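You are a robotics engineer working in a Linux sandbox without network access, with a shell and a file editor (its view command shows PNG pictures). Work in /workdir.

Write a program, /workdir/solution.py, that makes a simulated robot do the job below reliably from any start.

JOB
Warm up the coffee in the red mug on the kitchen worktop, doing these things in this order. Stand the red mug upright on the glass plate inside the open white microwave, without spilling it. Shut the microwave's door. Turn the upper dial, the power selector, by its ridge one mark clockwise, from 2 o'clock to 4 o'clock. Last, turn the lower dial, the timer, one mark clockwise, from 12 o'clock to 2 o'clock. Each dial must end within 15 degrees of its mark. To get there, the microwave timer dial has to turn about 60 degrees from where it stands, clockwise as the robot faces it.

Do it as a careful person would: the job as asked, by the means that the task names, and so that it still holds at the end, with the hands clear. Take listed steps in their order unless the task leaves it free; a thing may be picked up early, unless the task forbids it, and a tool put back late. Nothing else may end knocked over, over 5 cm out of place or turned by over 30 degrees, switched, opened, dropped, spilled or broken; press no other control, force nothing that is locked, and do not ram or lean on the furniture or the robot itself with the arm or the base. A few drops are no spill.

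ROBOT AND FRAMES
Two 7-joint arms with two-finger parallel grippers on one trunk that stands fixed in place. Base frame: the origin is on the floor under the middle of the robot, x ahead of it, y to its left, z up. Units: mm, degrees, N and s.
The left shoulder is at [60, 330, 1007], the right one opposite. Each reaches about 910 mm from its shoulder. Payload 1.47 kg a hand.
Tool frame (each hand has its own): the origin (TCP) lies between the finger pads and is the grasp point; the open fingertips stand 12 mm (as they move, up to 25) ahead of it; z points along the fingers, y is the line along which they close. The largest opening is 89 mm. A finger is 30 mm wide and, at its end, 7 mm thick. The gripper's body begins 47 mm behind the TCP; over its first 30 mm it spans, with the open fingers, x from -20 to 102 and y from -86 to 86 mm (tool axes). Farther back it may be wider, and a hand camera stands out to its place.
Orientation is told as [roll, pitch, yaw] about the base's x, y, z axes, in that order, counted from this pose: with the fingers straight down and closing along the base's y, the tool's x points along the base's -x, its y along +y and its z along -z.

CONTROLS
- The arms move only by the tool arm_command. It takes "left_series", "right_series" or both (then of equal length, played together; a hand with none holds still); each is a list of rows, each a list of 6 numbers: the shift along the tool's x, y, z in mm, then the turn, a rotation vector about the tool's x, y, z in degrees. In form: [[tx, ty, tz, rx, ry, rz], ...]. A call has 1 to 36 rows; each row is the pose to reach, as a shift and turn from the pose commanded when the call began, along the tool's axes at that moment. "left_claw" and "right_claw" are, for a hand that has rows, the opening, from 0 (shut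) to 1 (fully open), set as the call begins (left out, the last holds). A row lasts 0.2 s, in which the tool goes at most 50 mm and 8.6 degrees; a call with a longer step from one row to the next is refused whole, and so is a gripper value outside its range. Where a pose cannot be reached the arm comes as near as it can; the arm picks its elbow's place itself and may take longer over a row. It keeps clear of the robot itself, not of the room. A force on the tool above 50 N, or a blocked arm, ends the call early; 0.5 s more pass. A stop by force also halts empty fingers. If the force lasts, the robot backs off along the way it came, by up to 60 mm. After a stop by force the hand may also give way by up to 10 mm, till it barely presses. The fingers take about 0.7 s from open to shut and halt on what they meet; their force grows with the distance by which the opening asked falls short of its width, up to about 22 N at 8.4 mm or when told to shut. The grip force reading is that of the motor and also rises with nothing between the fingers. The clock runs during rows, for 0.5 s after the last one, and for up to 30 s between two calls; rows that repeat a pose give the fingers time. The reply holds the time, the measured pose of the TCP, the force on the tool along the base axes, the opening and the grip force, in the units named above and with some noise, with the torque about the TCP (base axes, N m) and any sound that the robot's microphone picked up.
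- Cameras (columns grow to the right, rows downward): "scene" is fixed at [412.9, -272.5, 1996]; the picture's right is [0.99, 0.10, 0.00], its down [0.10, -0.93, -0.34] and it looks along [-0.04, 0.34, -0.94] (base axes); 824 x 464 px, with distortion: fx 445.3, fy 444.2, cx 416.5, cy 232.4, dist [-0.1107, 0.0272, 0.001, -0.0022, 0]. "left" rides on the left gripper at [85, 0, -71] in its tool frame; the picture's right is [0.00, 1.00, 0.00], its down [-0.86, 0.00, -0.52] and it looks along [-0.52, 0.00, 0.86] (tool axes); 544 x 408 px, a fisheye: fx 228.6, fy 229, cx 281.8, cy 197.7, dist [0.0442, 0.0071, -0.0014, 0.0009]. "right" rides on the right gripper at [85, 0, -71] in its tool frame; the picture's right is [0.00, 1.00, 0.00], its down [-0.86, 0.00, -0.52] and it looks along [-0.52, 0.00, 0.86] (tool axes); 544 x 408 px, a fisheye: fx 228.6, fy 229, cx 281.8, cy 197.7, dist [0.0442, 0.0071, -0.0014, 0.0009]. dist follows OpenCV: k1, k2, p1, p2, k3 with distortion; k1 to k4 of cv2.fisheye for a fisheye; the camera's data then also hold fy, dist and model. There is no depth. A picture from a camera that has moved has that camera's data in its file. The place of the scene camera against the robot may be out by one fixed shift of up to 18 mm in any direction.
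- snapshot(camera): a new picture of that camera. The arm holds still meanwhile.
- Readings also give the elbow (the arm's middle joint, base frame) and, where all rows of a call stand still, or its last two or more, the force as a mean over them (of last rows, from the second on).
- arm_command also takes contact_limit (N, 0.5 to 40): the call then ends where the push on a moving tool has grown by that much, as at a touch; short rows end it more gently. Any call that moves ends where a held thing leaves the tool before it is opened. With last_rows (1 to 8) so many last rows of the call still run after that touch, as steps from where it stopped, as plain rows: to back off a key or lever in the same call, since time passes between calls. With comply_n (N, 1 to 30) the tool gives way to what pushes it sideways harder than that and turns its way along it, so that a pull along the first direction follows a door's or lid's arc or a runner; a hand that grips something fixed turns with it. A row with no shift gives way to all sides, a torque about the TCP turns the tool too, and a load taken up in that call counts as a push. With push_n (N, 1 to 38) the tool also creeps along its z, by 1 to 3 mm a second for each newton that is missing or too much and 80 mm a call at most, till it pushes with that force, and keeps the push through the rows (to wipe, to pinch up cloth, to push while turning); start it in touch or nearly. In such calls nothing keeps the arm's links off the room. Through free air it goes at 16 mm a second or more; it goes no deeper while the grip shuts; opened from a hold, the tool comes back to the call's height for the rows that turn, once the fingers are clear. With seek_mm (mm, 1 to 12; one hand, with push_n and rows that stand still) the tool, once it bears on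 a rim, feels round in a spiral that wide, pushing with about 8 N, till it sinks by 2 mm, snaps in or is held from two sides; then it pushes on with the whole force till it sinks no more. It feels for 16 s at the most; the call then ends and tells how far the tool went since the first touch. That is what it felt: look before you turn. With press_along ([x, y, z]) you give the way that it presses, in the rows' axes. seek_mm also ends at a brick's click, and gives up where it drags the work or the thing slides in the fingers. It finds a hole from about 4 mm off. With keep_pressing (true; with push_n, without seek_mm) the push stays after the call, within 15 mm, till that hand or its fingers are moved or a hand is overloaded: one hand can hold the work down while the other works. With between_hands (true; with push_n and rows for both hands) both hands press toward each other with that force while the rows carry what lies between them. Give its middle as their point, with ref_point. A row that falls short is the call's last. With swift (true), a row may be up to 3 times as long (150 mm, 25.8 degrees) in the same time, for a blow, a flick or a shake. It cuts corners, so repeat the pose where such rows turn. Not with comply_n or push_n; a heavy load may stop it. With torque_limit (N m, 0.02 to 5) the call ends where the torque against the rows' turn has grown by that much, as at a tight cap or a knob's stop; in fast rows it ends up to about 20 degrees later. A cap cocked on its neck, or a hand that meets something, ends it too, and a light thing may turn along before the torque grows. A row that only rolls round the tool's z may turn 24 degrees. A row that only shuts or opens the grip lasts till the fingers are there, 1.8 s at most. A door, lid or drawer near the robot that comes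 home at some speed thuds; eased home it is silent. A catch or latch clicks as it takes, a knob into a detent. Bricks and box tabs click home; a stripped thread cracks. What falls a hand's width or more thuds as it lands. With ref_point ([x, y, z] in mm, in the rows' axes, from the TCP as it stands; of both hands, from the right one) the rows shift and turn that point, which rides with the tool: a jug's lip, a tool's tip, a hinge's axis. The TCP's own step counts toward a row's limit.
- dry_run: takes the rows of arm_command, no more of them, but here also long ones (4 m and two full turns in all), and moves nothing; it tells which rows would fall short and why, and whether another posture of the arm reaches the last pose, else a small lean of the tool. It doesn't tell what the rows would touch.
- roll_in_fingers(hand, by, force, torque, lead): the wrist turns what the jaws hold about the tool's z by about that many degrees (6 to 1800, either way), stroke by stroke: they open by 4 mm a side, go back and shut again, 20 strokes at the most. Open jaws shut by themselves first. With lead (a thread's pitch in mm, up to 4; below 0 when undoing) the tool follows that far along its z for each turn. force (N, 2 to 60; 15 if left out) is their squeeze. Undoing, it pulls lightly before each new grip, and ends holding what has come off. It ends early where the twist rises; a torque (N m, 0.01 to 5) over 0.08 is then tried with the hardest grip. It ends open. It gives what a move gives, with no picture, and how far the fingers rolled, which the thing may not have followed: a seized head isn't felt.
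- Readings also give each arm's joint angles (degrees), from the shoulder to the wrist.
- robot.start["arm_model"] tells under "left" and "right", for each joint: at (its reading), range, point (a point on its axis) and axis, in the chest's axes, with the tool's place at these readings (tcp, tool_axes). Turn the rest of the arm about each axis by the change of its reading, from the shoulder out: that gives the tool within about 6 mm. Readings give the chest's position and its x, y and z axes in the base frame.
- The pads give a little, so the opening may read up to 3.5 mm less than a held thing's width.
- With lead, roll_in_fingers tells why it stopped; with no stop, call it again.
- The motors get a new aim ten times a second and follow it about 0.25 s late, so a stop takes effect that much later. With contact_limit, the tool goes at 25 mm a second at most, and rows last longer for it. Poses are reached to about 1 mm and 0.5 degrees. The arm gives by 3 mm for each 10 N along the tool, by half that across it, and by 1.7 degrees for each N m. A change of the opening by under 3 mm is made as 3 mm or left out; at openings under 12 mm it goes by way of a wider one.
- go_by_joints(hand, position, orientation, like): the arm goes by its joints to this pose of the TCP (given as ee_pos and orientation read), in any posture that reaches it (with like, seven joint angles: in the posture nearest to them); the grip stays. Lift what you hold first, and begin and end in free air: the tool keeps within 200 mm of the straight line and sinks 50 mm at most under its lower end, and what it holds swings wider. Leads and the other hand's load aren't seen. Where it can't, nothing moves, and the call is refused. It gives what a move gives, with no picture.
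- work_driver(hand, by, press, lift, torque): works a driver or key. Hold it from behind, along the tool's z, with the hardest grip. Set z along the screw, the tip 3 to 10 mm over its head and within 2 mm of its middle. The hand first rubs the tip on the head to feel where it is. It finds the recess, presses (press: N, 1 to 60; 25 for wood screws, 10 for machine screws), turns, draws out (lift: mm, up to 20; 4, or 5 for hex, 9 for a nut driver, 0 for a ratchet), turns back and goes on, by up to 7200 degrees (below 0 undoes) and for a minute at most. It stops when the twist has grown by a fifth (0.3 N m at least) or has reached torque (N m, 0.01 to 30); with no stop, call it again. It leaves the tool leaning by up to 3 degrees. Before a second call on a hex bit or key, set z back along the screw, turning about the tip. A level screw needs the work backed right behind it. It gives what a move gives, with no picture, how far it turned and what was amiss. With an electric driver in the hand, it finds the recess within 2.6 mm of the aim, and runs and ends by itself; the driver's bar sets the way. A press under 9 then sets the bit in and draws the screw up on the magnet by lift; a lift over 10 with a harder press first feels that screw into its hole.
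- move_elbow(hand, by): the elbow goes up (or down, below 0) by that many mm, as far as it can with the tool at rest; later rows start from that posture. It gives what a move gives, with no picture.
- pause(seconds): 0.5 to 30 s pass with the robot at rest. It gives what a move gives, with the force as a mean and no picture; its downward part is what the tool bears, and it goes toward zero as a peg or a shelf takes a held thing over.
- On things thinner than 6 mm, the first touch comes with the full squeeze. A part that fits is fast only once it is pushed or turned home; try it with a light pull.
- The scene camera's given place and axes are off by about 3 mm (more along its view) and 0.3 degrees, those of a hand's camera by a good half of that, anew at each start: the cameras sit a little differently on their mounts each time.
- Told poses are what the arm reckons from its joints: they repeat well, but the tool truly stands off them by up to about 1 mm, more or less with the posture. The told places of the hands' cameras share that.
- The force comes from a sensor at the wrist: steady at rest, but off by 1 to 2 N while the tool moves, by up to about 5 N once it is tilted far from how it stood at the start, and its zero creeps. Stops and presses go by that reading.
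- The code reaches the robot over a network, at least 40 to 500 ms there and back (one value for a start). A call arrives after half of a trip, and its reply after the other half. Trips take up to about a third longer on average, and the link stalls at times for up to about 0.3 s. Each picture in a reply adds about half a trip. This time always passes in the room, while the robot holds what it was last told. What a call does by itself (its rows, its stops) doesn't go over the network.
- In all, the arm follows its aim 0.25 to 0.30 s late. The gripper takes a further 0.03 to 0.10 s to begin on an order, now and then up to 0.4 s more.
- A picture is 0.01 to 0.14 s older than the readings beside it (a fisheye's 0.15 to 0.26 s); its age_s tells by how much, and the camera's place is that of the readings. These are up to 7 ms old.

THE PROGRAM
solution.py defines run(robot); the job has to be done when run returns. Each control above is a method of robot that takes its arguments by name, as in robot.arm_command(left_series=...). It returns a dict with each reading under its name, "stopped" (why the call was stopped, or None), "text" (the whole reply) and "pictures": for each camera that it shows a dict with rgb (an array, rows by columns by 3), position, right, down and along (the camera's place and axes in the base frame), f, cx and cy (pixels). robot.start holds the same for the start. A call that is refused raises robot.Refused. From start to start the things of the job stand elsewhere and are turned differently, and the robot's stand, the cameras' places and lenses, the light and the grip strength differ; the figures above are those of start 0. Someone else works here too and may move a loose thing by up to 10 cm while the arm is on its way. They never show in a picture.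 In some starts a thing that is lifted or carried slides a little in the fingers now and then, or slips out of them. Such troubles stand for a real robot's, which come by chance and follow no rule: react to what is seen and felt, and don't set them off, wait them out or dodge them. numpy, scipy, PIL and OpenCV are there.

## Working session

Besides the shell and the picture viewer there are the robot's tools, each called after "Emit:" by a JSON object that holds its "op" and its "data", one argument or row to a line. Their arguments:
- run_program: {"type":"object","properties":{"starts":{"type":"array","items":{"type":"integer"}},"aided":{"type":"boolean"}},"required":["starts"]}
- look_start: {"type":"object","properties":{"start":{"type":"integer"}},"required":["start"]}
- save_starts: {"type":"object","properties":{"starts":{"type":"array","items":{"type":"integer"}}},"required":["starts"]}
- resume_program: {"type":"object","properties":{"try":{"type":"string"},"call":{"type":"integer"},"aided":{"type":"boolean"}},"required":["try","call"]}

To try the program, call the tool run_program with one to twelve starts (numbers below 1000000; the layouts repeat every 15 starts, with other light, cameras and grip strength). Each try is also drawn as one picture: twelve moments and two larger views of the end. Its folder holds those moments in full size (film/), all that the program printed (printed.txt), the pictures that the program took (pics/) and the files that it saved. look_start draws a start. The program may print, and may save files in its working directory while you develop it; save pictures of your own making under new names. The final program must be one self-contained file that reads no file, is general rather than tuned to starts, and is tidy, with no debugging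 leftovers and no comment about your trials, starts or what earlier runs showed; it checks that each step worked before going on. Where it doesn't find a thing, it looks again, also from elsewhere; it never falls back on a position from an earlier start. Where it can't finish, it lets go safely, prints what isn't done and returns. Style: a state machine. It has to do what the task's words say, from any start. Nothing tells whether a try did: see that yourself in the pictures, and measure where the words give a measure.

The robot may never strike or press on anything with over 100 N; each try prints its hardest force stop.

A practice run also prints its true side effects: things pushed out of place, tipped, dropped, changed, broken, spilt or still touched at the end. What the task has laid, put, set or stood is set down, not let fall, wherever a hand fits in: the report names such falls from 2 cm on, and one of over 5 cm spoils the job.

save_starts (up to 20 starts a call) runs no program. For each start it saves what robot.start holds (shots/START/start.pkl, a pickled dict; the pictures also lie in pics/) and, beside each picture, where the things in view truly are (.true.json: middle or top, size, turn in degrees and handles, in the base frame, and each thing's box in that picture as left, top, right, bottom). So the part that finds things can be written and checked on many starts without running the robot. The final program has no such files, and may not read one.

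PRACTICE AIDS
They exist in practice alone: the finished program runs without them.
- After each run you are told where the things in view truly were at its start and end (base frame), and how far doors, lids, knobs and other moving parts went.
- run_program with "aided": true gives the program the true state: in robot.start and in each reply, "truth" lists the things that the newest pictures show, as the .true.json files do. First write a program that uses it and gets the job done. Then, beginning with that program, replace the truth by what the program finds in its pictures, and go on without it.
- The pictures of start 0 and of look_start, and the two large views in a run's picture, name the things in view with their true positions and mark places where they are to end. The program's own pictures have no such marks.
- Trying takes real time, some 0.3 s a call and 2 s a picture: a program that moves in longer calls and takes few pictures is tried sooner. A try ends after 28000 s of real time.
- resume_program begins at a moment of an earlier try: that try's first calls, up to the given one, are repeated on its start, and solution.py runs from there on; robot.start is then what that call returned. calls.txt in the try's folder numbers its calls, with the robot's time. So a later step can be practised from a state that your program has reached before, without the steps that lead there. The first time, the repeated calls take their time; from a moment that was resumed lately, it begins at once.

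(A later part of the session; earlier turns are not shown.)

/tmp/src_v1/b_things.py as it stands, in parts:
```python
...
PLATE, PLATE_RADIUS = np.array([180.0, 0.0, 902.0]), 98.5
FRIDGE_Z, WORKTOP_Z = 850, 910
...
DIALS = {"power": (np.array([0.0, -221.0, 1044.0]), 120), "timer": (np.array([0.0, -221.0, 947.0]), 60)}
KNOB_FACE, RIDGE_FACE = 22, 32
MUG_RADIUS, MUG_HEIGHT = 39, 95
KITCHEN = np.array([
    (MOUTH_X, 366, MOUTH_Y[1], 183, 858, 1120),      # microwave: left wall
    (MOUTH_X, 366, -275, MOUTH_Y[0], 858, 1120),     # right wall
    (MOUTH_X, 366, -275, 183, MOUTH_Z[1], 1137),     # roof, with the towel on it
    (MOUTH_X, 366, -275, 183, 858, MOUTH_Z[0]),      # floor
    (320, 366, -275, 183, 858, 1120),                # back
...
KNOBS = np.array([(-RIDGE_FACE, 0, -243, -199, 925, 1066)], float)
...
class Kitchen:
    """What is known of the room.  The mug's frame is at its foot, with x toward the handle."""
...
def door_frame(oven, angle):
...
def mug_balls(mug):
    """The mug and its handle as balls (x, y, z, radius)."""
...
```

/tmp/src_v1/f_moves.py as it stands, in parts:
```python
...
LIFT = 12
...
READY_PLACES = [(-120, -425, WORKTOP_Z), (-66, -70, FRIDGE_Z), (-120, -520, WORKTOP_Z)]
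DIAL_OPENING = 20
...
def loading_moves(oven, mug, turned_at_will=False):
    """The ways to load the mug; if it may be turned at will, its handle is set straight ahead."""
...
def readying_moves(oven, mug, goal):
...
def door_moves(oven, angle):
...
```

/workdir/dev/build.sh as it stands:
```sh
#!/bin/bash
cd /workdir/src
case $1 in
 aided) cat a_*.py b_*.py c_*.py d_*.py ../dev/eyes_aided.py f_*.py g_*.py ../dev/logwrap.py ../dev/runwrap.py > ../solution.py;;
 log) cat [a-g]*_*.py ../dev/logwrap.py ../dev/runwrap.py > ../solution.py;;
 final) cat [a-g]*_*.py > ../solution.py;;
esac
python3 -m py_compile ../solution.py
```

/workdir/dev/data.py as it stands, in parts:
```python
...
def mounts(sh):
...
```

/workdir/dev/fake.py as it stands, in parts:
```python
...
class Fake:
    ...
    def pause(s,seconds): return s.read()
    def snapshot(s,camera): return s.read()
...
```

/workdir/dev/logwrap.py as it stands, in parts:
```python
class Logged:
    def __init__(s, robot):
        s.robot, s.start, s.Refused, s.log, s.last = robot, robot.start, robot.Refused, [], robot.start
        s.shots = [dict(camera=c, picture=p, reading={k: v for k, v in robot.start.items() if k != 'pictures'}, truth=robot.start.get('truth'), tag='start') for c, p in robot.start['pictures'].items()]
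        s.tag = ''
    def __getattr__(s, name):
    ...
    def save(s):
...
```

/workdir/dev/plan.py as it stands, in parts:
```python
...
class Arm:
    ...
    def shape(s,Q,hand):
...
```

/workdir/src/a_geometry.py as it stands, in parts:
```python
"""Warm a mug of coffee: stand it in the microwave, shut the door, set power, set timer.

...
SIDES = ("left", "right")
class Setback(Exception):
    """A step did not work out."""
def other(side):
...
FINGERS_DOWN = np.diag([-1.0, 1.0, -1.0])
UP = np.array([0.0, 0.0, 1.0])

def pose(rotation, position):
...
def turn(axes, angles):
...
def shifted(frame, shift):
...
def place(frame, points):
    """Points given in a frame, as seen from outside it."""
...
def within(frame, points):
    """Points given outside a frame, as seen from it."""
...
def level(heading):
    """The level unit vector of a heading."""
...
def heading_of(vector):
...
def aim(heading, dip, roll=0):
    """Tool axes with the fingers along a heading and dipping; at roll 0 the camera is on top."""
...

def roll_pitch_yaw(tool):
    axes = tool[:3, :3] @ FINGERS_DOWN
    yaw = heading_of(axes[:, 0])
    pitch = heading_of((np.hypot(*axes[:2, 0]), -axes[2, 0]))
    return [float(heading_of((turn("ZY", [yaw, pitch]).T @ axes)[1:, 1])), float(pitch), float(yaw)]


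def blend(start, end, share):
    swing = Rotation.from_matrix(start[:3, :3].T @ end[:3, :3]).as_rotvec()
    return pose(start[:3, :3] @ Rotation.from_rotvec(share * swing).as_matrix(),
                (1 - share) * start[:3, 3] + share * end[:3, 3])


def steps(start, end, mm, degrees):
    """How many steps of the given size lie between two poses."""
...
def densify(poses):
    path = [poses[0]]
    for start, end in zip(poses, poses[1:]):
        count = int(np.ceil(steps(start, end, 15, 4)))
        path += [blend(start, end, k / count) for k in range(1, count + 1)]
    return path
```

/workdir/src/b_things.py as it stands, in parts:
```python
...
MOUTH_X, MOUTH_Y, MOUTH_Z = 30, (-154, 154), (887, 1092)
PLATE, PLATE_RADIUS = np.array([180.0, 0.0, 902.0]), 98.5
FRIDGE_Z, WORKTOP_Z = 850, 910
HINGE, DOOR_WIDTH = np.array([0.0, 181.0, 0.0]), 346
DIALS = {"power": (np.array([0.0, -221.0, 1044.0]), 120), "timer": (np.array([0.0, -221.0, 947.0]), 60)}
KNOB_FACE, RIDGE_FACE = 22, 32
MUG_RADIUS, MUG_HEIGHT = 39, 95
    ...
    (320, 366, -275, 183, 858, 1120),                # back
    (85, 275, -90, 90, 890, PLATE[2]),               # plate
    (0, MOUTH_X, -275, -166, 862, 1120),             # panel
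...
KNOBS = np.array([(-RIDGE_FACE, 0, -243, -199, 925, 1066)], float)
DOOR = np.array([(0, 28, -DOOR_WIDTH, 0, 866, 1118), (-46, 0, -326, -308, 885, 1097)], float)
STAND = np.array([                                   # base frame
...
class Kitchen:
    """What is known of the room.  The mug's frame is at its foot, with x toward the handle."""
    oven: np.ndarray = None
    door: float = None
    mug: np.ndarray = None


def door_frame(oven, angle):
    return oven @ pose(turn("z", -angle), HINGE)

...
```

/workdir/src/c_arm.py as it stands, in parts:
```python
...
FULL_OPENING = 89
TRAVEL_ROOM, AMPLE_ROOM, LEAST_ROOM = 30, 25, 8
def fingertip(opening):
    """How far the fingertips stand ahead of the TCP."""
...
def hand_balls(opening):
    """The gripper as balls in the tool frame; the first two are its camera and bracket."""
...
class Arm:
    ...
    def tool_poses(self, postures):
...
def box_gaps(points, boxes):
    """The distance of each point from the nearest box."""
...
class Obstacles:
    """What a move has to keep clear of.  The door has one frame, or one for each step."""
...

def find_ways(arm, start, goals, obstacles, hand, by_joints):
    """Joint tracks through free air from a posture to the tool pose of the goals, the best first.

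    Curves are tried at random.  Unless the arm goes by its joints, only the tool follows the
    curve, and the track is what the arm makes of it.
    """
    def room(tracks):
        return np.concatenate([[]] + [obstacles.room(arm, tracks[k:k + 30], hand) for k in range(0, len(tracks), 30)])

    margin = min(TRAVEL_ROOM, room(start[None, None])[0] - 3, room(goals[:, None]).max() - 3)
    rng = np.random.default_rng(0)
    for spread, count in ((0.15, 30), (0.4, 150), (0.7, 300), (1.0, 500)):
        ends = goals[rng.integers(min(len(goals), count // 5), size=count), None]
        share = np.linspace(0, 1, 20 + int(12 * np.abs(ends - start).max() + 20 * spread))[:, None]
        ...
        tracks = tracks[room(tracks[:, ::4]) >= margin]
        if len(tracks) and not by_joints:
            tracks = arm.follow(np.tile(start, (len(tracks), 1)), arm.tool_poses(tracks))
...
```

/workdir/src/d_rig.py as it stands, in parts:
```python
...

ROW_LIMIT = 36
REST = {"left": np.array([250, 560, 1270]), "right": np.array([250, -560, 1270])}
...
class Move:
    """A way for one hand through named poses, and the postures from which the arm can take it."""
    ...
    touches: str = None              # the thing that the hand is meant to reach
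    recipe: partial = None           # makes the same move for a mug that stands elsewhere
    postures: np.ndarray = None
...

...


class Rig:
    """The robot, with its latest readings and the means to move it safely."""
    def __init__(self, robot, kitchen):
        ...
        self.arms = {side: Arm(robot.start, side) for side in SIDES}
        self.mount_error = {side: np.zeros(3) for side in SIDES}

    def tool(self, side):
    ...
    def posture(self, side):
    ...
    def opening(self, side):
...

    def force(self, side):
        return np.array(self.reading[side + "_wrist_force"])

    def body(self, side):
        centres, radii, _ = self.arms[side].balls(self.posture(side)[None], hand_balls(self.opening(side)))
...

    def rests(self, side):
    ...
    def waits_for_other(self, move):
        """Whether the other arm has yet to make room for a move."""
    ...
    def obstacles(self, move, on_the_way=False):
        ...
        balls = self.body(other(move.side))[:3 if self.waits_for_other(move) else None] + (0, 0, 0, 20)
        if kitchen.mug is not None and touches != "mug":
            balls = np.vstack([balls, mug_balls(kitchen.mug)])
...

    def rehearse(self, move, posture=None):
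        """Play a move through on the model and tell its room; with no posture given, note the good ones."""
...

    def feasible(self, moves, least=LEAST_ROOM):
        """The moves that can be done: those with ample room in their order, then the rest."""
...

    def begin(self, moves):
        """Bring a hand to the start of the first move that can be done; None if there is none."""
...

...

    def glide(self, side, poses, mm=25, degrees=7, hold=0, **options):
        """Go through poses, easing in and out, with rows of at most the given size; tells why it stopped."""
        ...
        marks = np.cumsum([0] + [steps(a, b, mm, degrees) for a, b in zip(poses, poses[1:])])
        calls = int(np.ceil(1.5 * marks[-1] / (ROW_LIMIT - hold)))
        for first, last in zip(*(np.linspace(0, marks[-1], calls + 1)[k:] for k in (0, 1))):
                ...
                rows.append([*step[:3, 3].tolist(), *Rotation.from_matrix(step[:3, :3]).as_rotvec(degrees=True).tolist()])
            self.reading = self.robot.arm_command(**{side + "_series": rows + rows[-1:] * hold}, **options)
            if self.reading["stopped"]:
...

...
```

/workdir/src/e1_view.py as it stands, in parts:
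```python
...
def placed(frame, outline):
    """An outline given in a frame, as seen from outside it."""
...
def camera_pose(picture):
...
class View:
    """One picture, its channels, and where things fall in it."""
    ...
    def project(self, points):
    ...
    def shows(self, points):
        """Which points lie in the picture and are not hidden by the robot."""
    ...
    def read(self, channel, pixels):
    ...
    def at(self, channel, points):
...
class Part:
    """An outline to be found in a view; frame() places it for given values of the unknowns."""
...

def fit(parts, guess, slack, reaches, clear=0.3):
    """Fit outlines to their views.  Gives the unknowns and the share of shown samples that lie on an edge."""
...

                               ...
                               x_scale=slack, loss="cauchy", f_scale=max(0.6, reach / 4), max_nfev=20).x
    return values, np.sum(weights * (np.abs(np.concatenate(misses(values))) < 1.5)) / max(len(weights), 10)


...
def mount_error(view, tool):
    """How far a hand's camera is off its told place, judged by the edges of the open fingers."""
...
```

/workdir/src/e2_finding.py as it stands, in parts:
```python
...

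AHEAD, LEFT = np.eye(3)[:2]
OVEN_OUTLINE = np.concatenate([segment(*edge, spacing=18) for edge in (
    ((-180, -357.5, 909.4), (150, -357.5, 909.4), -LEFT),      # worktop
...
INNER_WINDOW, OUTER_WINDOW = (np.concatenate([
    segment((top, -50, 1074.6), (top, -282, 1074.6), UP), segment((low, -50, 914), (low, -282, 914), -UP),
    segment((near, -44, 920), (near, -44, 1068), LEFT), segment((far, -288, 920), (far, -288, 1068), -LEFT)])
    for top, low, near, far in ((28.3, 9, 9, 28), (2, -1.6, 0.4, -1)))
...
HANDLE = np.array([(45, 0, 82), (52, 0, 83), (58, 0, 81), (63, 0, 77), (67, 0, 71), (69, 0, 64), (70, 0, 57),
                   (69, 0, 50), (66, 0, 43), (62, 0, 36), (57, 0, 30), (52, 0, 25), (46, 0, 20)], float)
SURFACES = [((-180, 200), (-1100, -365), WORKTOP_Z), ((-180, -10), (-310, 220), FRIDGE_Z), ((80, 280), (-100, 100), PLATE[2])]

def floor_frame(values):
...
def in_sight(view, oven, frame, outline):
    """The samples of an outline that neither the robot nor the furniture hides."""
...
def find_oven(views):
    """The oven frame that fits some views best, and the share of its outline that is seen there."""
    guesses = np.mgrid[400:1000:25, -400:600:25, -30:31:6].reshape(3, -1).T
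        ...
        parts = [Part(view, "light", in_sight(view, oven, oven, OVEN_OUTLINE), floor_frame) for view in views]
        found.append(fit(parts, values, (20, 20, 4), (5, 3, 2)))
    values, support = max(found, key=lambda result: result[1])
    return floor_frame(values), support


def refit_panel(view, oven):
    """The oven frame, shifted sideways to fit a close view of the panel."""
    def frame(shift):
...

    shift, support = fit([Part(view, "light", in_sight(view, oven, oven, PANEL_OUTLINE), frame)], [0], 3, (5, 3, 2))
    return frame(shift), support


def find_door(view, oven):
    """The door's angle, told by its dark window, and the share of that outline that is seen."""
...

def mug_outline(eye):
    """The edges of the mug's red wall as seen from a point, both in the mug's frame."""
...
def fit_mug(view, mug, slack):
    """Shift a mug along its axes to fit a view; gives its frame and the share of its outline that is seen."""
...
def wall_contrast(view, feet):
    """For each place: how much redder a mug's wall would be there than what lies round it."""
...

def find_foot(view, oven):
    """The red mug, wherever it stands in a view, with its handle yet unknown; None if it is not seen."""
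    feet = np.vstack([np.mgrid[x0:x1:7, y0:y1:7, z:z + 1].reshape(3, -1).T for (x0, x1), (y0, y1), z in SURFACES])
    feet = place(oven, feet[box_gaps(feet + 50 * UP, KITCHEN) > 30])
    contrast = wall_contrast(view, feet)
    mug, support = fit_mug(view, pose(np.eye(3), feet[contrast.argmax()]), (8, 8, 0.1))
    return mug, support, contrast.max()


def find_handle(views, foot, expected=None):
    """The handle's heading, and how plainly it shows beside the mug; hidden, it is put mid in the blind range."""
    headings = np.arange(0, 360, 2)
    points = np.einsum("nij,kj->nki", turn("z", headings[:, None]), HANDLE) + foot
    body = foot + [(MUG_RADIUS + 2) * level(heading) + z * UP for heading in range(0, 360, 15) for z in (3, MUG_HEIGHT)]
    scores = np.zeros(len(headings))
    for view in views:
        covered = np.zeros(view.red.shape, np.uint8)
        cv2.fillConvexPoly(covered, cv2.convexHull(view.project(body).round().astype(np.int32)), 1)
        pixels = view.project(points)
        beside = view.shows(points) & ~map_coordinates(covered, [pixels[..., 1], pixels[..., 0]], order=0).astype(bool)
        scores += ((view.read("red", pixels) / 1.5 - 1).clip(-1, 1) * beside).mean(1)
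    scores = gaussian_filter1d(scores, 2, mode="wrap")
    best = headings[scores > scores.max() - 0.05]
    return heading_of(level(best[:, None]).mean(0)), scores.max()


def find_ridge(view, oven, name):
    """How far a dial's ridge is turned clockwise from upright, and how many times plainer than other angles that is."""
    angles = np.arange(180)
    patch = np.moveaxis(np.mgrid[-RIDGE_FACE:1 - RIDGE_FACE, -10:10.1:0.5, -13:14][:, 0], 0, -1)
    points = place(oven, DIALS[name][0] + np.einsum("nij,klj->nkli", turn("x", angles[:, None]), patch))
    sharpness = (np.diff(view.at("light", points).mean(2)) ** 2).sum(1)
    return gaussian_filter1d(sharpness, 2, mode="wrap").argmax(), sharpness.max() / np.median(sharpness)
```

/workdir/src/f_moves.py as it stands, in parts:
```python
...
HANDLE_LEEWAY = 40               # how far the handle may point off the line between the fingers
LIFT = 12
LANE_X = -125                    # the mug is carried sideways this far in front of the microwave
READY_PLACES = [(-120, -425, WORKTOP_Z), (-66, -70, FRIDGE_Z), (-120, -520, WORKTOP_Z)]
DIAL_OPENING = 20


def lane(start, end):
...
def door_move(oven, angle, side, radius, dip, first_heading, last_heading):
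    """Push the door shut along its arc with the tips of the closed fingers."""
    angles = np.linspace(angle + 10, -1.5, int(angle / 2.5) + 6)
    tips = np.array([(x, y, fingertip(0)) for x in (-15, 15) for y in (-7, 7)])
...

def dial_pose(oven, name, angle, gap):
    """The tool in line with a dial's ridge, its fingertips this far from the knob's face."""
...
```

```bash
cd /workdir/src; rm -rf /tmp/src_v2; cp -r /workdir/src /tmp/src_v2; python3 - <<'E'
def edit(p,*pairs):
    s=open(p).read()
    for a,b in pairs:
        assert s.count(a)==1,(p,a,s.count(a))
        s=s.replace(a,b)
    open(p,'w').write(s)
def between(p,a,b):
    s=open(p).read(); i=s.index(a); return s[i:s.index(b,i) if b else None]

edit('a_geometry.py',(between('a_geometry.py','def roll_pitch_yaw','def blend'),''),
 ('UP = np.array([0.0, 0.0, 1.0])','AHEAD, LEFT, UP = np.eye(3)'),
 ('''    return path

''','''    return path


def retrace(poses, tool):
    """The part of a way that lies behind the tool, from there back to its start."""
    path = densify(poses)
    return path[np.argmin([steps(step, tool, 15, 4) for step in path])::-1]

'''))
edit('b_things.py',
 ('PLATE, PLATE_RADIUS = np.array([180.0, 0.0, 902.0]), 98.5','PLATE, PLATE_RADIUS = np.array([180.0, 0.0, 902.0]), 98'),
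 ('DIALS = {"power": (np.array([0.0, -221.0, 1044.0]), 120), "timer": (np.array([0.0, -221.0, 947.0]), 60)}\n',
  'DIALS = {"power": np.array([0.0, -221.0, 1044.0]), "timer": np.array([0.0, -221.0, 947.0])}\nMARKS = {"power": 120, "timer": 60}                  # clockwise from 12 o\'clock\n'),
 ('(85, 275, -90, 90, 890, PLATE[2]),               # plate','(45, 317, -136, 136, 890, PLATE[2]),             # plate'),
 ('DOOR = np','MUG_ZONE = np.array([(-189, 0, -1800, -357, 0, WORKTOP_Z + MUG_HEIGHT)], float)\nDOOR = np'),
 ('''    mug: np.ndarray = None
''','''    mug: np.ndarray = None

    def mug_is_on_plate(self):
        return np.linalg.norm(within(self.oven, self.mug[:3, 3]) - PLATE) < PLATE_RADIUS - 30
'''))
edit('c_arm.py',
 ('def find_ways(arm, start, goals, obstacles, hand, by_joints):','def find_ways(arm, start, goals, obstacles, hand):'),
 ('''    Curves are tried at random.  Unless the arm goes by its joints, only the tool follows the
    curve, and the track is what the arm makes of it.
''','''    Curves are tried at random.  Only the tool follows a curve; the track is what the arm makes of it.
'''),
 ('if len(tracks) and not by_joints:','if len(tracks):'))
edit('d_rig.py',
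 ('        self.mount_error = {side: np.zeros(3) for side in SIDES}\n',''),
 (between('d_rig.py','    def force(self','    def body'),''),
 ("# makes the same move for a mug that stands elsewhere","# makes the same move anew once its thing is seen better"),
 (between('d_rig.py','        if kitchen.mug is not None and','    def rehearse'),'''        boxes = KITCHEN if touches == "dial" else np.vstack([KITCHEN, KNOBS])
        if kitchen.mug is None:
            boxes = np.vstack([boxes, MUG_ZONE])
        elif touches != "mug":
            balls = np.vstack([balls, mug_balls(kitchen.mug)])
        frames = np.array([door_frame(kitchen.oven, angle) for angle in doors or [kitchen.door]])
        return Obstacles(kitchen.oven, boxes, frames, balls)

'''),
 (between('d_rig.py','    def begin','    def glide'),'''    def begin(self, moves, least=LEAST_ROOM):
        """Bring a hand to the start of the first move that can be done; None if there is none."""
        passed_over = []
        for move in islice(self.feasible(moves, least), 6):
            if self.travel(move):
                return move
            passed_over.append(move)
        for move in passed_over:
            if self.rest(move.side) and self.travel(move):
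                return move
        return None

    def rest(self, side):
        """Take an arm out of the way; False if it cannot get there."""
        moves = (Move(side, {"rest": pose(aim(np.sign(REST[side][1]) * heading, 90, 180), REST[side])})
                 for heading in (50, 10, 90))
        return self.rests(side) or any(map(self.travel, self.feasible(moves)))

    def travel(self, move):
        """Go through free air to where a move begins, in a posture fit for it; False if there is no way."""
        side = move.side
        for _ in range(6):
            hand = np.vstack([hand_balls(self.opening(side)), hand_balls(move.opening)[6:]])
            ways = find_ways(self.arms[side], self.posture(side), move.postures, self.obstacles(move, on_the_way=True), hand)
            least = max(LEAST_ROOM, min(AMPLE_ROOM, move.room) - 5)
            way = next((way for way in ways if self.rehearse(move, way[-1]) >= least), None)
            if way is None:
                return False
            if self.waits_for_other(move):
                if not self.rest(other(side)):
                    return False
                continue
            if abs(self.opening(side) - move.opening) > 3:
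                self.grip(side, move.opening)
            if self.take(side, way) and self.rehearse(move, self.posture(side)) >= LEAST_ROOM:
                return True
        return False

    def take(self, side, way):
        """Go along a joint track piece by piece; False once the arm strays from it."""
        length = np.abs(np.diff(way, axis=0) * (1, 1, 1, 1, 0.8, 0.8, 0.3)).max(1).sum()
        for piece in np.array_split(way[1:], int(length / np.radians(40)) + 1):
            self.go(side, self.arms[side].tool_poses(piece), mm=35)
            if np.abs(self.posture(side) - piece[-1]).max() > np.radians(8):
                return False
        return True

    def go(self, side, poses, **options):
        """Go through poses where nothing should be in the way."""
        if self.glide(side, poses, **options):
            raise Setback(f"the {side} hand was stopped: {self.reading['stopped']}")

'''),
 ('mm=25, degrees=7, hold=0, **options','mm=25, degrees=7, **options'),
 ('(ROW_LIMIT - hold)','ROW_LIMIT'),('rows + rows[-1:] * hold','rows'))
edit('e2_finding.py',
 ('AHEAD, LEFT = np.eye(3)[:2]\n','GOOD_FIT = 0.6                   # the least share of an outline that has to be seen\n'),
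 ('"""The oven frame that fits some views best, and the share of its outline that is seen there."""','"""The oven frame that fits some views best; None if it fits badly."""'),
 ('found.append(fit(parts, values, (20, 20, 4), (5, 3, 2)))','found.append(fit(parts, values, (20, 20, 4), (5, 3, 2), least=80))'),
 ('    return floor_frame(values), support\n','    return floor_frame(values) if support > 0.75 else None\n'),
 ('to fit a close view of the panel."""','to fit a close view of the panel; None if it fits badly."""'),
 ('    return frame(shift), support\n','    return frame(shift) if support > GOOD_FIT else None\n'),
 (between('e2_finding.py','def find_door','def mug_outline'),'''def find_door(views, oven):
    """The door's angle, told by its dark window; None if that is not seen."""
    def window(view, angle):
        frame = door_frame(oven, angle)
        return in_sight(view, oven, frame, INNER_WINDOW if within(frame, view.position)[0] > 14 else OUTER_WINDOW)

    def score(view, angle):
        points, _, inward = placed(door_frame(oven, angle), window(view, angle)).transpose(1, 0, 2)
        return np.tanh((view.at("light", points + 8 * inward) - view.at("light", points - 8 * inward)) / 4).sum()

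    guess = max(np.arange(0, 111, 1.5), key=lambda angle: sum(score(view, angle) for view in views))
    parts = [Part(view, "light", window(view, guess), lambda values: door_frame(oven, *values)) for view in views]
    (angle,), support = fit(parts, [guess], 5, (5, 3, 2), least=30)
    return angle if support > GOOD_FIT else None


'''),
 (between('e2_finding.py','def find_foot','def find_ridge'),'''def find_foot(view, oven):
    """The red mug, wherever it stands in a view, with its handle yet unknown; None if it is not seen."""
    feet = np.vstack([np.mgrid[x0:x1:7, y0:y1:7, z:z + 1].reshape(3, -1).T for (x0, x1), (y0, y1), z in SURFACES])
    feet = place(oven, feet[box_gaps(feet + 50 * UP, KITCHEN) > 30])
    contrast = wall_contrast(view, feet)
    mug, support = fit_mug(view, pose(oven[:3, :3], feet[contrast.argmax()]), STANDING)
    return mug if contrast.max() > 2 and support > GOOD_FIT else None


def find_handle(view, mug):
    """The mug's frame turned toward its handle; None unless that shows plainly beside the mug."""
    turns = turn("z", np.arange(0, 360, 2)[:, None])
    points = place(mug, np.einsum("nij,kj->nki", turns, HANDLE))
    body = place(mug, np.vstack([(MUG_RADIUS + 2) * turns[::8, :, 0] + z * UP for z in (3, MUG_HEIGHT)]))
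    free = np.ones(view.red.shape, np.uint8)
    cv2.fillConvexPoly(free, cv2.convexHull(view.project(body).round().astype(np.int32)), 0)
    pixels = view.project(points)
    beside = view.shows(points) * map_coordinates(free, [pixels[..., 1], pixels[..., 0]], order=0)
    scores = gaussian_filter1d(((view.read("red", pixels) / 1.5 - 1).clip(-1, 1) * beside).mean(1), 2, mode="wrap")
    return mug @ pose(turns[scores.argmax()], 0) if scores.max() > 0.25 else None


def refit_mug(view, mug):
    """A standing mug, seen anew near where it was; None if it is not there."""
    mug, support = fit_mug(view, mug, STANDING)
    if support < GOOD_FIT:
        return None
    turned = find_handle(view, mug)
    return mug if turned is None else turned


def refit_held_mug(view, mug):
    """A mug in the fingers, which may have slid down; None if it is not there."""
    mug, support = max((fit_mug(view, shifted(mug, -sag * UP), HELD) for sag in (0, 9, 18, 27)), key=lambda result: result[1])
    return mug if support > 0.5 else None


'''),
 ('SURFACES = [','STANDING, HELD = (8, 8, 0.02), (4, 4, 6)      # how far a mug may be off along its axes\nSURFACES = ['),
 (between('e2_finding.py','def find_ridge',None),'''def find_ridge(view, oven, name):
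    """How far a dial is turned clockwise from 12 o'clock, told by its ridge's edges; None if these are unclear."""
    angles = np.arange(-90, 90) + MARKS[name] - 30
    patch = np.moveaxis(np.mgrid[-RIDGE_FACE:1 - RIDGE_FACE, -10:10.1:0.5, -13:14][:, 0], 0, -1)
    points = place(oven, DIALS[name] + np.einsum("nij,klj->nkli", turn("x", angles[:, None]), patch))
    sharpness = gaussian_filter1d((np.diff(view.at("light", points).mean(2)) ** 2).sum(1), 2, mode="wrap")
    return angles[sharpness.argmax()] if sharpness.max() > 4 * np.median(sharpness) else None


class Eyes:
    """Takes pictures.  Each hand's camera is placed by the first clear sight of its own open fingers."""

    def __init__(self, rig):
        self.rig, self.mounts = rig, {}

    def look(self, side):
        rig = self.rig
        rig.reading = rig.robot.pause(seconds=0.5)
        picture = rig.robot.snapshot(camera=side)["pictures"][side]
        tool, camera, body = rig.tool(side), camera_pose(picture), np.vstack([rig.body(side), rig.body(other(side))])
        if side not in self.mounts and rig.opening(side) > FULL_OPENING - 1:
            error, support = mount_error(View(picture, camera, body), tool)
            if support > 0.8:
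                self.mounts[side] = shifted(np.linalg.inv(tool) @ camera, error)
        return View(picture, tool @ self.mounts[side] if side in self.mounts else camera, body)


'''))
edit('e1_view.py',('reaches, clear=0.3):','reaches, clear=0.3, least=15):'),('max(len(weights), 10)','max(len(weights), least)'))
edit('f_moves.py',
 ('LIFT = 12\n','LIFT = 21                        # as much as the microwave\'s roof leaves to the hand\'s camera\n'),
 ('DIAL_OPENING = 20\n','DIAL_OPENING = 20\nAIMS = {"power": MARKS["power"], "timer": MARKS["timer"] + 4}      # the timer starts to run back at once\n'),
 ('angles = np.linspace(angle + 10, -1.5, int(angle / 2.5) + 6)','angles = np.r_[np.linspace(angle + 10, 6, int(angle / 2.5) + 3), 3, 1, -1, -3]'),
 (between('f_moves.py','def dial_pose',None),'''def dial_move(name, side, flip, oven, angle):
    """Take a dial by its ridge and turn it to its mark."""
    def facing(roll, gap):
        return oven @ pose(aim(0, 0, flip + roll), DIALS[name] - (KNOB_FACE + fingertip(DIAL_OPENING) + gap) * AHEAD)

    look = facing(0, 40) @ pose(np.eye(3), (-20, 0, 0))
    poses = {"look": look, "hover": facing(angle, 22), "grasp": facing(angle, 0),
             "turned": facing(AIMS[name], 0), "off": facing(AIMS[name], 22), "out": look}
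    return Move(side, poses, opening=DIAL_OPENING, touches="dial", recipe=partial(dial_move, name, side, flip))


def dial_moves(oven, name):
    for flip, side in product((0, 180), SIDES[::-1]):
        yield dial_move(name, side, flip, oven, MARKS[name] - 60)


def viewing_moves(oven, y, heading):
    """Look down on the front of the worktop or the fridge at this y, from the given direction."""
    position = (-100, y, WORKTOP_Z + 290) - 150 * level(heading)
    for dip, side in product((65, 50), SIDES if y > -250 else SIDES[::-1]):
        yield Move(side, {"look": oven @ pose(aim(heading, dip, 180), position)})


'''))
E
cat > g_job.py <<'E'
# ------------------------------------------------------------------------------ the job

MOST_SETBACKS = 8


def sure(thing, complaint):
    if thing is None:
        raise Setback(complaint)
    return thing


class Job:
    """The state machine.  Each state is a method that returns the next one; a setback leads to self.fallback."""

    def __init__(self, robot):
        self.kitchen = Kitchen()
        self.rig = Rig(robot, self.kitchen)
        self.eyes = Eyes(self.rig)
        self.todo = [("find the microwave", self.find_microwave),
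                     ("stand the red mug on the plate", self.find_mug),
                     ("shut the door", self.shut_door),
                     ("turn the power selector", partial(self.set_dial, "power")),
                     ("turn the timer", partial(self.set_dial, "timer"))]
        self.fallback, self.setbacks = None, 0
        self.move = None             # the move under way
        self.way_in = []             # the way by which its empty hand can go back to free air
        self.held = None             # the mug's frame in the tool frame, as last seen in the fingers

    def run(self):
        state = self.next_step
        while state and self.setbacks < MOST_SETBACKS + 3:
            try:
                state = state()
            except (Setback, self.rig.robot.Refused) as setback:
                print(f"Setback: {setback}")
                state, self.setbacks = self.fallback, self.setbacks + 1
        print("Not done: " + ", ".join(name for name, _ in self.todo) if self.todo else "The coffee is warming up.")

    # ---- means

    def tool(self):
        return self.rig.tool(self.move.side)

    def look(self):
        return self.eyes.look(self.move.side)

    def go(self, *poses, **options):
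        self.rig.go(self.move.side, poses, **options)

    def feel(self, *poses, **options):
        """Go through poses till something is touched; tells whether it was."""
        return bool(self.rig.glide(self.move.side, poses, **options))

    def grip(self, opening):
        return self.rig.grip(self.move.side, opening)

    def grips_mug(self):
        return abs(self.rig.opening(self.move.side) - 2 * MUG_RADIUS) < 7

    def follow_mug(self, leeway):
        """See that the mug still stands where it was, and fit the move to it."""
        mug = refit_mug(self.look(), self.kitchen.mug)
        if mug is None or steps(mug, self.kitchen.mug, leeway, 15) > 1:
            raise Setback("the mug is not where it was")
        self.kitchen.mug, self.move = mug, self.move.recipe(mug)

    def held_mug(self):
        """Where the mug in the fingers is now."""
        view = self.look()
        mug = sure(refit_held_mug(view, self.tool() @ self.held) if self.grips_mug() else None, "the mug is not in the fingers")
        self.held = np.linalg.inv(self.tool()) @ mug
        return mug

    def sag(self):
        """How far the mug has slid down in the fingers."""
        return (self.move["lift"] @ (self.move.load - self.held))[2, 3]

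    def stand_mug(self, height):
        """Lower the mug till it is felt and seen to stand on a surface of this height, and let go."""
        mug = self.held_mug()
        for _ in range(4):
            gap, start = mug[2, 3] - height, self.tool()
            touched = gap > 9 and self.feel(shifted(start, (7 - gap) * UP), mm=4, contact_limit=5)
            touched = touched or self.feel(shifted(start, -(max(gap, 0) + 6) * UP), mm=1.5, contact_limit=2.5)
            mug = self.held_mug()
            if touched and mug[2, 3] - height < 5:
                self.grip(FULL_OPENING)
                self.kitchen.mug = shifted(mug, (height - mug[2, 3]) * UP)
                return
        raise Setback("the mug does not come to stand")

    # ---- states: between the steps

    def next_step(self):
        self.fallback = self.next_step
        return self.todo[0][1] if self.todo and self.setbacks < MOST_SETBACKS else self.clear_hands

    def step_done(self):
        del self.todo[0]
        return self.next_step

    def back_off(self):
        """Let go and leave by the way the hand came."""
        self.grip(self.move.opening)
        self.go(*retrace(self.way_in, self.tool()), mm=15)
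        return self.next_step

    def clear_hands(self):
        self.fallback = None
        if self.move:
            self.rig.rest(self.move.side)

    # ---- states: finding

    def find_microwave(self):
        """Look from where the hands are; failing that, raise and turn them and look again."""
        rig, kitchen = self.rig, self.kitchen
        for heading in (None, 0, 30, -30):
            if heading is not None:
                for side in SIDES:
                    rig.go(side, [pose(aim(heading, 70, 180), (*rig.tool(side)[:2, 3], 1300))], contact_limit=12)
            views = [self.eyes.look(side) for side in SIDES]
            kitchen.oven = find_oven(views)
            kitchen.door = None if kitchen.oven is None else find_door(views, kitchen.oven)
            if kitchen.door is not None:
                return self.step_done
        raise Setback("the microwave and its door are not seen")

    def find_mug(self):
        """Look from one place after another till both the mug and its handle are seen."""
        kitchen = self.kitchen
        last = [] if kitchen.mug is None else [within(kitchen.oven, kitchen.mug[:3, 3])[1]]
        seen_at = None
        for y, heading in product(last + [-500, -80, -750], (10, 60, -40)):
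            move = self.rig.begin(viewing_moves(kitchen.oven, y if seen_at is None else seen_at, heading))
            if not move:
                continue
            self.move = move
            view = self.look()
            mug, seen_at = find_foot(view, kitchen.oven), None
            if mug is None:
                continue
            kitchen.mug, seen_at = mug, within(kitchen.oven, mug[:3, 3])[1]
            if kitchen.mug_is_on_plate():
                return self.step_done
            mug = find_handle(view, mug)
            if mug is not None:
                kitchen.mug = mug
                return self.reach_for_mug
        raise Setback("the red mug and its handle are not seen")

    # ---- states: the mug

    def reach_for_mug(self):
        """Load the mug as it stands if there is ample room for that, else stand it ready first."""
        rig, oven, mug = self.rig, self.kitchen.oven, self.kitchen.mug

        def readyings():
            for spot in READY_PLACES:
                for loading in islice(rig.feasible(loading_moves(oven, oven @ pose(np.eye(3), spot), turned_at_will=True)), 1):
                    yield from readying_moves(oven, mug, loading["grasp"] @ loading.load)

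        move = rig.begin(loading_moves(oven, mug), AMPLE_ROOM) or rig.begin(readyings())
        if not move:
            return self.reach_from_side
        self.move = move
        return self.take_mug

    def reach_from_side(self):
        self.move = sure(self.rig.begin(loading_moves(self.kitchen.oven, self.kitchen.mug)), "no way leads to the mug")
        return self.take_mug

    def take_mug(self):
        self.fallback, self.way_in = self.back_off, [self.tool()]
        self.follow_mug(15)
        self.way_in.append(self.move["hover"])
        self.go(self.move["hover"], mm=15)
        self.follow_mug(10)
        self.way_in.append(self.move["grasp"])
        self.go(self.move["hover"], self.move["grasp"], mm=6, contact_limit=4)
        self.follow_mug(8)
        self.grip(0)
        if not self.grips_mug():
            raise Setback("the fingers missed the mug")
        self.held = np.linalg.inv(self.tool()) @ self.kitchen.mug
        return self.carry_mug

    def carry_mug(self):
        """Carry the mug in three legs, seeing before each new one that its foot will still pass."""
        self.fallback = self.put_back
        lift, *lane_poses, over = (self.move[name] for name in self.move.carry)
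        self.go(lift, mm=8)
        for leg, options in ((lane_poses, dict(mm=20, degrees=6)), ([over], dict(contact_limit=6))):
            self.held_mug()
            if self.sag() > LIFT - 5:
                raise Setback("the mug slides in the fingers")
            self.go(*leg, **options)
        return self.set_mug_down

    def set_mug_down(self):
        move, kitchen = self.move, self.kitchen
        self.stand_mug((move["down"] @ move.load)[2, 3])
        self.fallback, self.way_in = self.back_off, [move["out"], self.tool()]
        self.go(move["out"], mm=15)
        self.fallback = self.next_step
        kitchen.mug = sure(refit_mug(self.look(), kitchen.mug), "the mug does not stand where it was put")
        return self.step_done if kitchen.mug_is_on_plate() else self.reach_from_side

    def put_back(self):
        """Stand the mug where it came from, to take it anew; if it has left the fingers, draw away from it."""
        move, tool = self.move, self.tool()
        self.grip(0)
        if self.grips_mug():
            way = retrace([move[name] for name in move.carry], tool)
            under_roof = [within(self.kitchen.oven, step[:3, 3])[0] > -65 and "entry" in move.poses for step in way]
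            self.go(*(step if low else shifted(step, max(self.sag(), 0) * UP) for step, low in zip(way, under_roof)), mm=12, degrees=5)
            self.stand_mug((move["grasp"] @ move.load)[2, 3])
        else:
            self.kitchen.mug = shifted(tool @ move.load, -LIFT * UP)
            inside = "entry" in move.poses and within(self.kitchen.oven, tool[:3, 3])[0] > -65
            self.way_in = [move["out"] if inside else tool @ np.linalg.inv(move["grasp"]) @ move["hover"], tool]
        self.fallback = self.back_off
        return self.back_off

    # ---- states: the door and the dials

    def shut_door(self):
        """Push the door along its arc and ease it home till its latch clicks or it holds."""
        kitchen = self.kitchen
        move = self.move = sure(self.rig.begin(door_moves(kitchen.oven, kitchen.door)), "no way leads to the door")
        self.fallback, self.way_in = self.back_off, list(move.poses.values())
        self.go(*(step for angle, step in move.poses.items() if angle >= 6), mm=18)
        kitchen.door = 6
        for leg in ((3, 1, -1), (-3,)):
            home = self.feel(*(move[angle] for angle in leg), mm=2.5, contact_limit=25) or "click" in self.rig.reading["text"]
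            if home:
                break
        self.way_in = [step for angle, step in move.poses.items() if angle < 20]
        self.go(*retrace(self.way_in, self.tool()))
        self.fallback = self.next_step
        kitchen.door = max(sure(find_door([self.look()], kitchen.oven), "the door is not seen"), 0)
        if not home or kitchen.door > 2:
            raise Setback("the door is not shut")
        return self.step_done

    def set_dial(self, name):
        """Read a dial from close by; it is done once it is seen at its mark."""
        self.move = sure(self.rig.begin(dial_moves(self.kitchen.oven, name)), f"no way leads to the {name} dial")
        angle = self.read_dial(name)
        if abs(angle - AIMS[name]) < 7:
            return self.step_done
        self.move = self.move.recipe(self.kitchen.oven, angle)
        return partial(self.turn_dial, name)

    def read_dial(self, name):
        view, kitchen = self.look(), self.kitchen
        kitchen.oven = sure(refit_panel(view, kitchen.oven), "the panel is not seen")
        return sure(find_ridge(view, kitchen.oven, name), f"the {name} dial is not seen")

    def turn_dial(self, name):
        """Feel for the knob's face on both sides of the ridge, pinch the ridge and turn it."""
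        move, ahead = self.move, self.kitchen.oven[:3, 0]
        try:
            self.go(move["hover"])
            touched = self.feel(shifted(move["grasp"], 8 * ahead), mm=2.5, contact_limit=3)
            depth = (self.tool() - move["grasp"])[:3, 3] @ ahead - 2
            if not touched or depth < -8:
                raise Setback(f"the fingers do not reach round the {name} dial's ridge")
            self.go(shifted(move["grasp"], depth * ahead))
            if not 5 < self.grip(0) < 13:
                raise Setback(f"the fingers missed the {name} dial's ridge")
            self.go(shifted(move["turned"], depth * ahead), degrees=5)
        finally:
            self.grip(DIAL_OPENING)
            self.go(shifted(self.tool(), (move["off"] - self.tool())[:3, 3]), move["out"], mm=12)
        if abs(self.read_dial(name) - AIMS[name]) >= 7:
            raise Setback(f"the {name} dial is off its mark")
        return self.step_done


def run(robot):
    Job(robot).run()
E
cat > ../dev/runwrap.py <<'E'
_run = run
def run(robot):
    import traceback, time, functools
    robot = Logged(robot); t = time.process_time()
    def wrap_state(name):
        f = getattr(Job, name)
        def g(self, *a):
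            robot.tag = name; robot.notes.append(f"{len(robot.log)} == {name} {a}")
            return f(self, *a)
        setattr(Job, name, g)
    for name in 'find_microwave find_mug reach_for_mug reach_from_side take_mug carry_mug set_mug_down put_back back_off shut_door set_dial turn_dial clear_hands'.split(): wrap_state(name)
    def show(x):
        if isinstance(x, tuple): return ' '.join(map(show, x))
        if np.shape(x) == (4, 4): return f"{x[:3, 3].round(1).tolist()}/{heading_of(x[:, 0]):.1f}"
        return str(x if x is None else np.round(x, 2))
    def wrap_fn(name):
        f = globals()[name]
        def g(*a, **k):
            r = f(*a, **k); robot.notes.append(f"{len(robot.log)}   {name} -> {show(r)}"); return r
        globals()[name] = g
    for name in 'find_oven find_door refit_panel find_foot find_handle fit_mug refit_held_mug find_ridge mount_error'.split(): wrap_fn(name)
    _sag = Job.sag; sags = []
    def sag(self):
        r = _sag(self); sags.append(round(float(r), 1)); return r
    Job.sag = sag
    _begin = Rig.begin
    def begin(self, *a):
        t0 = time.process_time(); m = _begin(self, *a)
        robot.notes.append(f"{len(robot.log)}   begin -> " + (f"{m.side} room {m.room:.0f} " + (f"{m.recipe.func.__name__} {[x for x in m.recipe.args if np.ndim(x) == 0]}" if m.recipe else '') if m else 'None') + f" {time.process_time() - t0:.1f}s")
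        return m
    Rig.begin = begin
    try: _run(robot)
    except Exception: print(traceback.format_exc()[-900:])
    finally:
        robot.save(); open('notes.txt', 'w').write('\n'.join(robot.notes) + '\n'); print('cpu', round(time.process_time() - t), 'sag', sags)
E
sed -i "s/        s.tag = ''/        s.tag = ''; s.notes = []/" ../dev/logwrap.py; ../dev/build.sh log; cat ../dev/fake.py
```

```text
"""Kinematic stand-in for the robot, to try the planner on made-up layouts."""
import sys, pickle, copy, time, numpy as np, importlib.util
spec=importlib.util.spec_from_file_location('S','/workdir/solution.py'); S=importlib.util.module_from_spec(spec); sys.modules['S']=S; spec.loader.exec_module(S)
from scipy.spatial.transform import Rotation as Rot
class Fake:
    class Refused(Exception): pass
    def __init__(s,start,oven,mug):
        s.start=dict(start); s.arms={h:S.Arm(start,h) for h in S.SIDES}; s.q={h:np.radians(start[h+'_joint angles']) for h in S.SIDES}
        s.w={h:88.8 for h in S.SIDES}; s.oven,s.mug,s.held,s.n,s.travel=oven,mug,None,0,0; s.door=90; s.start['truth']=s.truth(); s.lifts=0
    def truth(s):
        y=S.heading_of(s.mug[:,0]); c=s.mug[:3,3]+19*S.level(y)
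        return [dict(name='mug',centre=c,yaw=y,foot_top_z=[s.mug[2,3]]),dict(name='microwave door',pivot=S.place(s.oven,S.HINGE),now=s.door)]
    def read(s,stop=None):
        s.n+=1; r=dict(stopped=stop,text='',clock=s.n,truth=s.truth())
        for h in S.SIDES:
            T=s.arms[h].tool_poses(s.q[h]); r.update({h+'_ee_pos':T[:3,3],h+'_orientation':S.roll_pitch_yaw(T),h+'_width':s.w[h],h+'_joint angles':np.degrees(s.q[h]),h+'_wrist_force':[0,0,0],h+'_wrist_torque':[0,0,0],h+'_grip_force':0})
        return r
    def pause(s,seconds): return s.read()
    def snapshot(s,camera): return s.read()
    def dry_run(s,**k): return dict(stopped=None,text='all rows are reached')
    def go_by_joints(s,hand,position,orientation,like): s.travel+=np.abs(np.radians(like)-s.q[hand]).max(); print('BYJ',s.tag,hand); s.q[hand]=np.radians(like); return s.read()
    def arm_command(s,**k):
        h='left' if 'left_series' in k else 'right'; A=s.arms[h]; T0=A.tool_poses(s.q[h]); rows=np.array(k[h+'_series'])
        assert len(rows)<=36; d=np.diff(np.vstack([np.zeros(6),rows]),axis=0); assert np.linalg.norm(d[:,:3],axis=1).max()<=50
        if h+'_claw' in k:
            s.w[h]=k[h+'_claw']*88.8
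            if s.held and s.held[0]==h: s.held=None
            if s.w[h]<70 and np.linalg.norm((T0-s.mug)[:2,3])<10: s.held=(h,np.linalg.inv(T0)@s.mug); s.w[h]=77; s.lifts+=1
            elif s.w[h]<7 and abs(S.within(s.oven,T0[:3,3])[1]+221)<5: s.w[h]=7
        for i,r in enumerate(rows):
            T=T0@S.pose(Rot.from_rotvec(r[3:],degrees=True).as_matrix(),r[:3]); q,ok=A.solve(s.q[h][None],T,12); s.q[h]=q[0]
            if not ok[0]: print('  !! falls short',s.tag if hasattr(s,'tag') else '')
            if s.held and s.held[0]==h:
                s.mug=T@s.held[1]; f=S.within(s.oven,s.mug[:3,3]); z=902 if f[0]>90 else 910 if f[1]<-357 else 850
                if f[2]<z-.1 and 'contact_limit' in k: s.mug[2,3]=z; return s.read('stopped: the force on the tool changed')
        return s.read()
def layout(n):
    import json
    st=pickle.load(open(f'/workdir/shots/{n}/start.pkl','rb')); th={}
    for c in ['scene','left','right']:
        for t in json.load(open(f'/workdir/shots/{n}/pics/000_{c}.true.json'))['things']: th.setdefault(t['name'],t)
    m=th['mug']
    return st,S.pose(np.eye(3),np.array(th['microwave door']['pivot'])*[1,1,0]-S.HINGE),S.pose(S.turn('z',m['yaw']),np.r_[m['centre'][:2],910]-19*S.level(m['yaw']))
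if __name__=='__main__':
    import io,contextlib
    for n in map(int,sys.argv[1:]):
        f=Fake(*layout(n)); t=time.time(); o=io.StringIO()
        with contextlib.redirect_stdout(o):
            try: S._run(f)
            except S.Setback as e: print('SETBACK',e)
        print(n,f.oven[:2,3],'lifts',f.lifts,'travel',round(np.degrees(f.travel)),'cpu',round(time.time()-t),[l for l in o.getvalue().split('\n') if any(w in l for w in('_move','SETBACK','!!','power ','timer '))],sorted({l for l in o.getvalue().split('\n') if 'BYJ' in l}),'calls',f.n,flush=True)
```

Emit:
{"op": "run_program", "data": {
  "starts": [15,24],
  "aided": true
}}

```text
start 15: the program ran to its end; ended at 1164 s after 393 calls; force stops 0; side effects: none; picture: runs/008_start15/film.png
truly, at the start (base frame, mm): mug middle [586.0, -223.0, 957.0], turned 167.0 degrees; microwave plate top [834.0, 227.0, 902.0], turned -90.0 degrees; microwave door middle [482.0, 394.0, 991.0], turned to 90.0 degrees (shut 0.0, open 100.0); microwave power dial middle [640.0, 6.0, 1044.0], turned to 60.0 degrees (shut 0.0, open 180.0); microwave timer dial middle [640.0, 6.0, 947.0], turned to 0.0 degrees (shut 0.0, open 300.0); mug middle [646.0, -620.0, 957.0], turned -60.0 degrees; mug middle [706.0, -480.0, 957.0], turned -120.0 degrees; pod lid middle [739.0, -300.0, 1148.0], turned to -0.0 degrees (shut 0.0, open 85.0); used coffee pod middle [766.0, -630.0, 923.0], turned -150.0 degrees
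truly, at the end (base frame, mm): mug middle [553.0, -196.0, 957.0], turned 9.0 degrees; microwave door middle [482.0, 394.0, 991.0], turned to 90.0 degrees (shut 0.0, open 100.0); microwave power dial middle [640.0, 6.0, 1044.0], turned to 60.0 degrees (shut 0.0, open 180.0); microwave timer dial middle [640.0, 6.0, 947.0], turned to 0.0 degrees (shut 0.0, open 300.0)
truly, parts that move: microwave door turns from 0 (shut) to 100 (open) degrees: 90 at the start, 90 to 90 on the way, 90 at the end; microwave power dial turns from 0 (shut) to 180 (open) degrees: 60 at the start, 60 to 60 on the way, 60 at the end; microwave timer dial turns from 0 (shut) to 300 (open) degrees: 0 at the start, 0 to 0 on the way, 0 at the end; pod lid turns from 0 (shut) to 85 (open) degrees: -0 at the start, -0 to -0 on the way, -0 at the end; coffee maker power button slides from 0 (shut) to 3 (open) mm: -0 at the start, -0 to -0 on the way, -0 at the end; brew button slides from 0 (shut) to 3 (open) mm: -0 at the start, -0 to -0 on the way, -0 at the end; top drawer slides from 0 (shut) to 455 (open) mm: 0 at the start, 0 to 0 on the way, 0 at the end; second drawer slides from 0 (shut) to 455 (open) mm: 0 at the start, 0 to 0 on the way, 0 at the end
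Setback: the mug is not where it was
Setback: the red mug and its handle are not seen
Setback: the mug is not where it was
Setback: the red mug and its handle are not seen
Setback: the red mug and its handle are not seen
Setback: the red mug and its handle are not seen
Setback: the red mug and its handle are not seen
Setback: the red mug and its handle are not seen
Not done: stand the red mug on the plate, shut the door, turn the power selector, turn the timer
cpu 87 sag [-1.6, -0.6]

start 24: the program ran to its end; ended at 371 s after 130 calls; force stops 0; side effects: none; picture: runs/008_start24/film.png
truly, at the start (base frame, mm): mug middle [459.0, -628.0, 957.0], turned -146.0 degrees; microwave plate top [733.0, -23.0, 902.0], turned -90.0 degrees; microwave door middle [382.0, 144.0, 991.0], turned to 90.0 degrees (shut 0.0, open 100.0); microwave power dial middle [540.0, -244.0, 1044.0], turned to 60.0 degrees (shut 0.0, open 180.0); microwave timer dial middle [540.0, -244.0, 947.0], turned to 0.0 degrees (shut 0.0, open 300.0); tea towel middle [692.0, -70.0, 1123.0], its own corners [[806.0, 97.0, 1121.0], [801.0, 95.0, 1123.0], [802.0, 88.0, 1124.0], [802.0, 83.0, 1126.0]], 27% lying open; tumbler middle [766.0, -53.0, 1484.0], turned -103.0 degrees; mug middle [546.0, -870.0, 957.0], turned -60.0 degrees; microwave turntable middle [733.0, -23.0, 898.0], turned to 0.0 degrees (shut 0.0, open 90.0); pod lid middle [639.0, -550.0, 1148.0], turned to -0.0 degrees (shut 0.0, open 85.0); tumbler middle [789.0, -169.0, 1484.0], turned -102.0 degrees; mug middle [606.0, -730.0, 957.0], turned -120.0 degrees
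truly, at the end (base frame, mm): mug middle [729.0, -26.0, 949.0], turned -117.0 degrees; microwave door middle [568.0, -14.0, 991.0], turned to -0.0 degrees (shut 0.0, open 100.0); microwave power dial middle [540.0, -244.0, 1044.0], turned to 120.2 degrees (shut 0.0, open 180.0); microwave timer dial middle [540.0, -244.0, 947.0], turned to 56.9 degrees (shut 0.0, open 300.0); pod lid middle [639.0, -550.0, 1148.0], turned to -0.0 degrees (shut 0.0, open 85.0)
truly, parts that move: microwave door turns from 0 (shut) to 100 (open) degrees: 90 at the start, -0 to 90 on the way, -0 at the end; microwave power dial turns from 0 (shut) to 180 (open) degrees: 60 at the start, 59.2 to 120.2 on the way, 120.2 at the end; microwave timer dial turns from 0 (shut) to 300 (open) degrees: 0 at the start, 0 to 64 on the way, 56.9 at the end; microwave turntable turns from 0 (shut) to 90 (open) degrees: 0 at the start, 0 to 459.4 on the way, 459.4 at the end; pod lid turns from 0 (shut) to 85 (open) degrees: -0 at the start, -0 to -0 on the way, -0 at the end; coffee maker power button slides from 0 (shut) to 3 (open) mm: -0 at the start, -0 to -0 on the way, -0 at the end; top drawer slides from 0 (shut) to 455 (open) mm: 0 at the start, 0 to 0 on the way, 0 at the end; second drawer slides from 0 (shut) to 455 (open) mm: 0 at the start, 0 to 0 on the way, 0 at the end
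The coffee is warming up.
cpu 33 sag [-0.1, -0.2, -0.8, -0.7]
```

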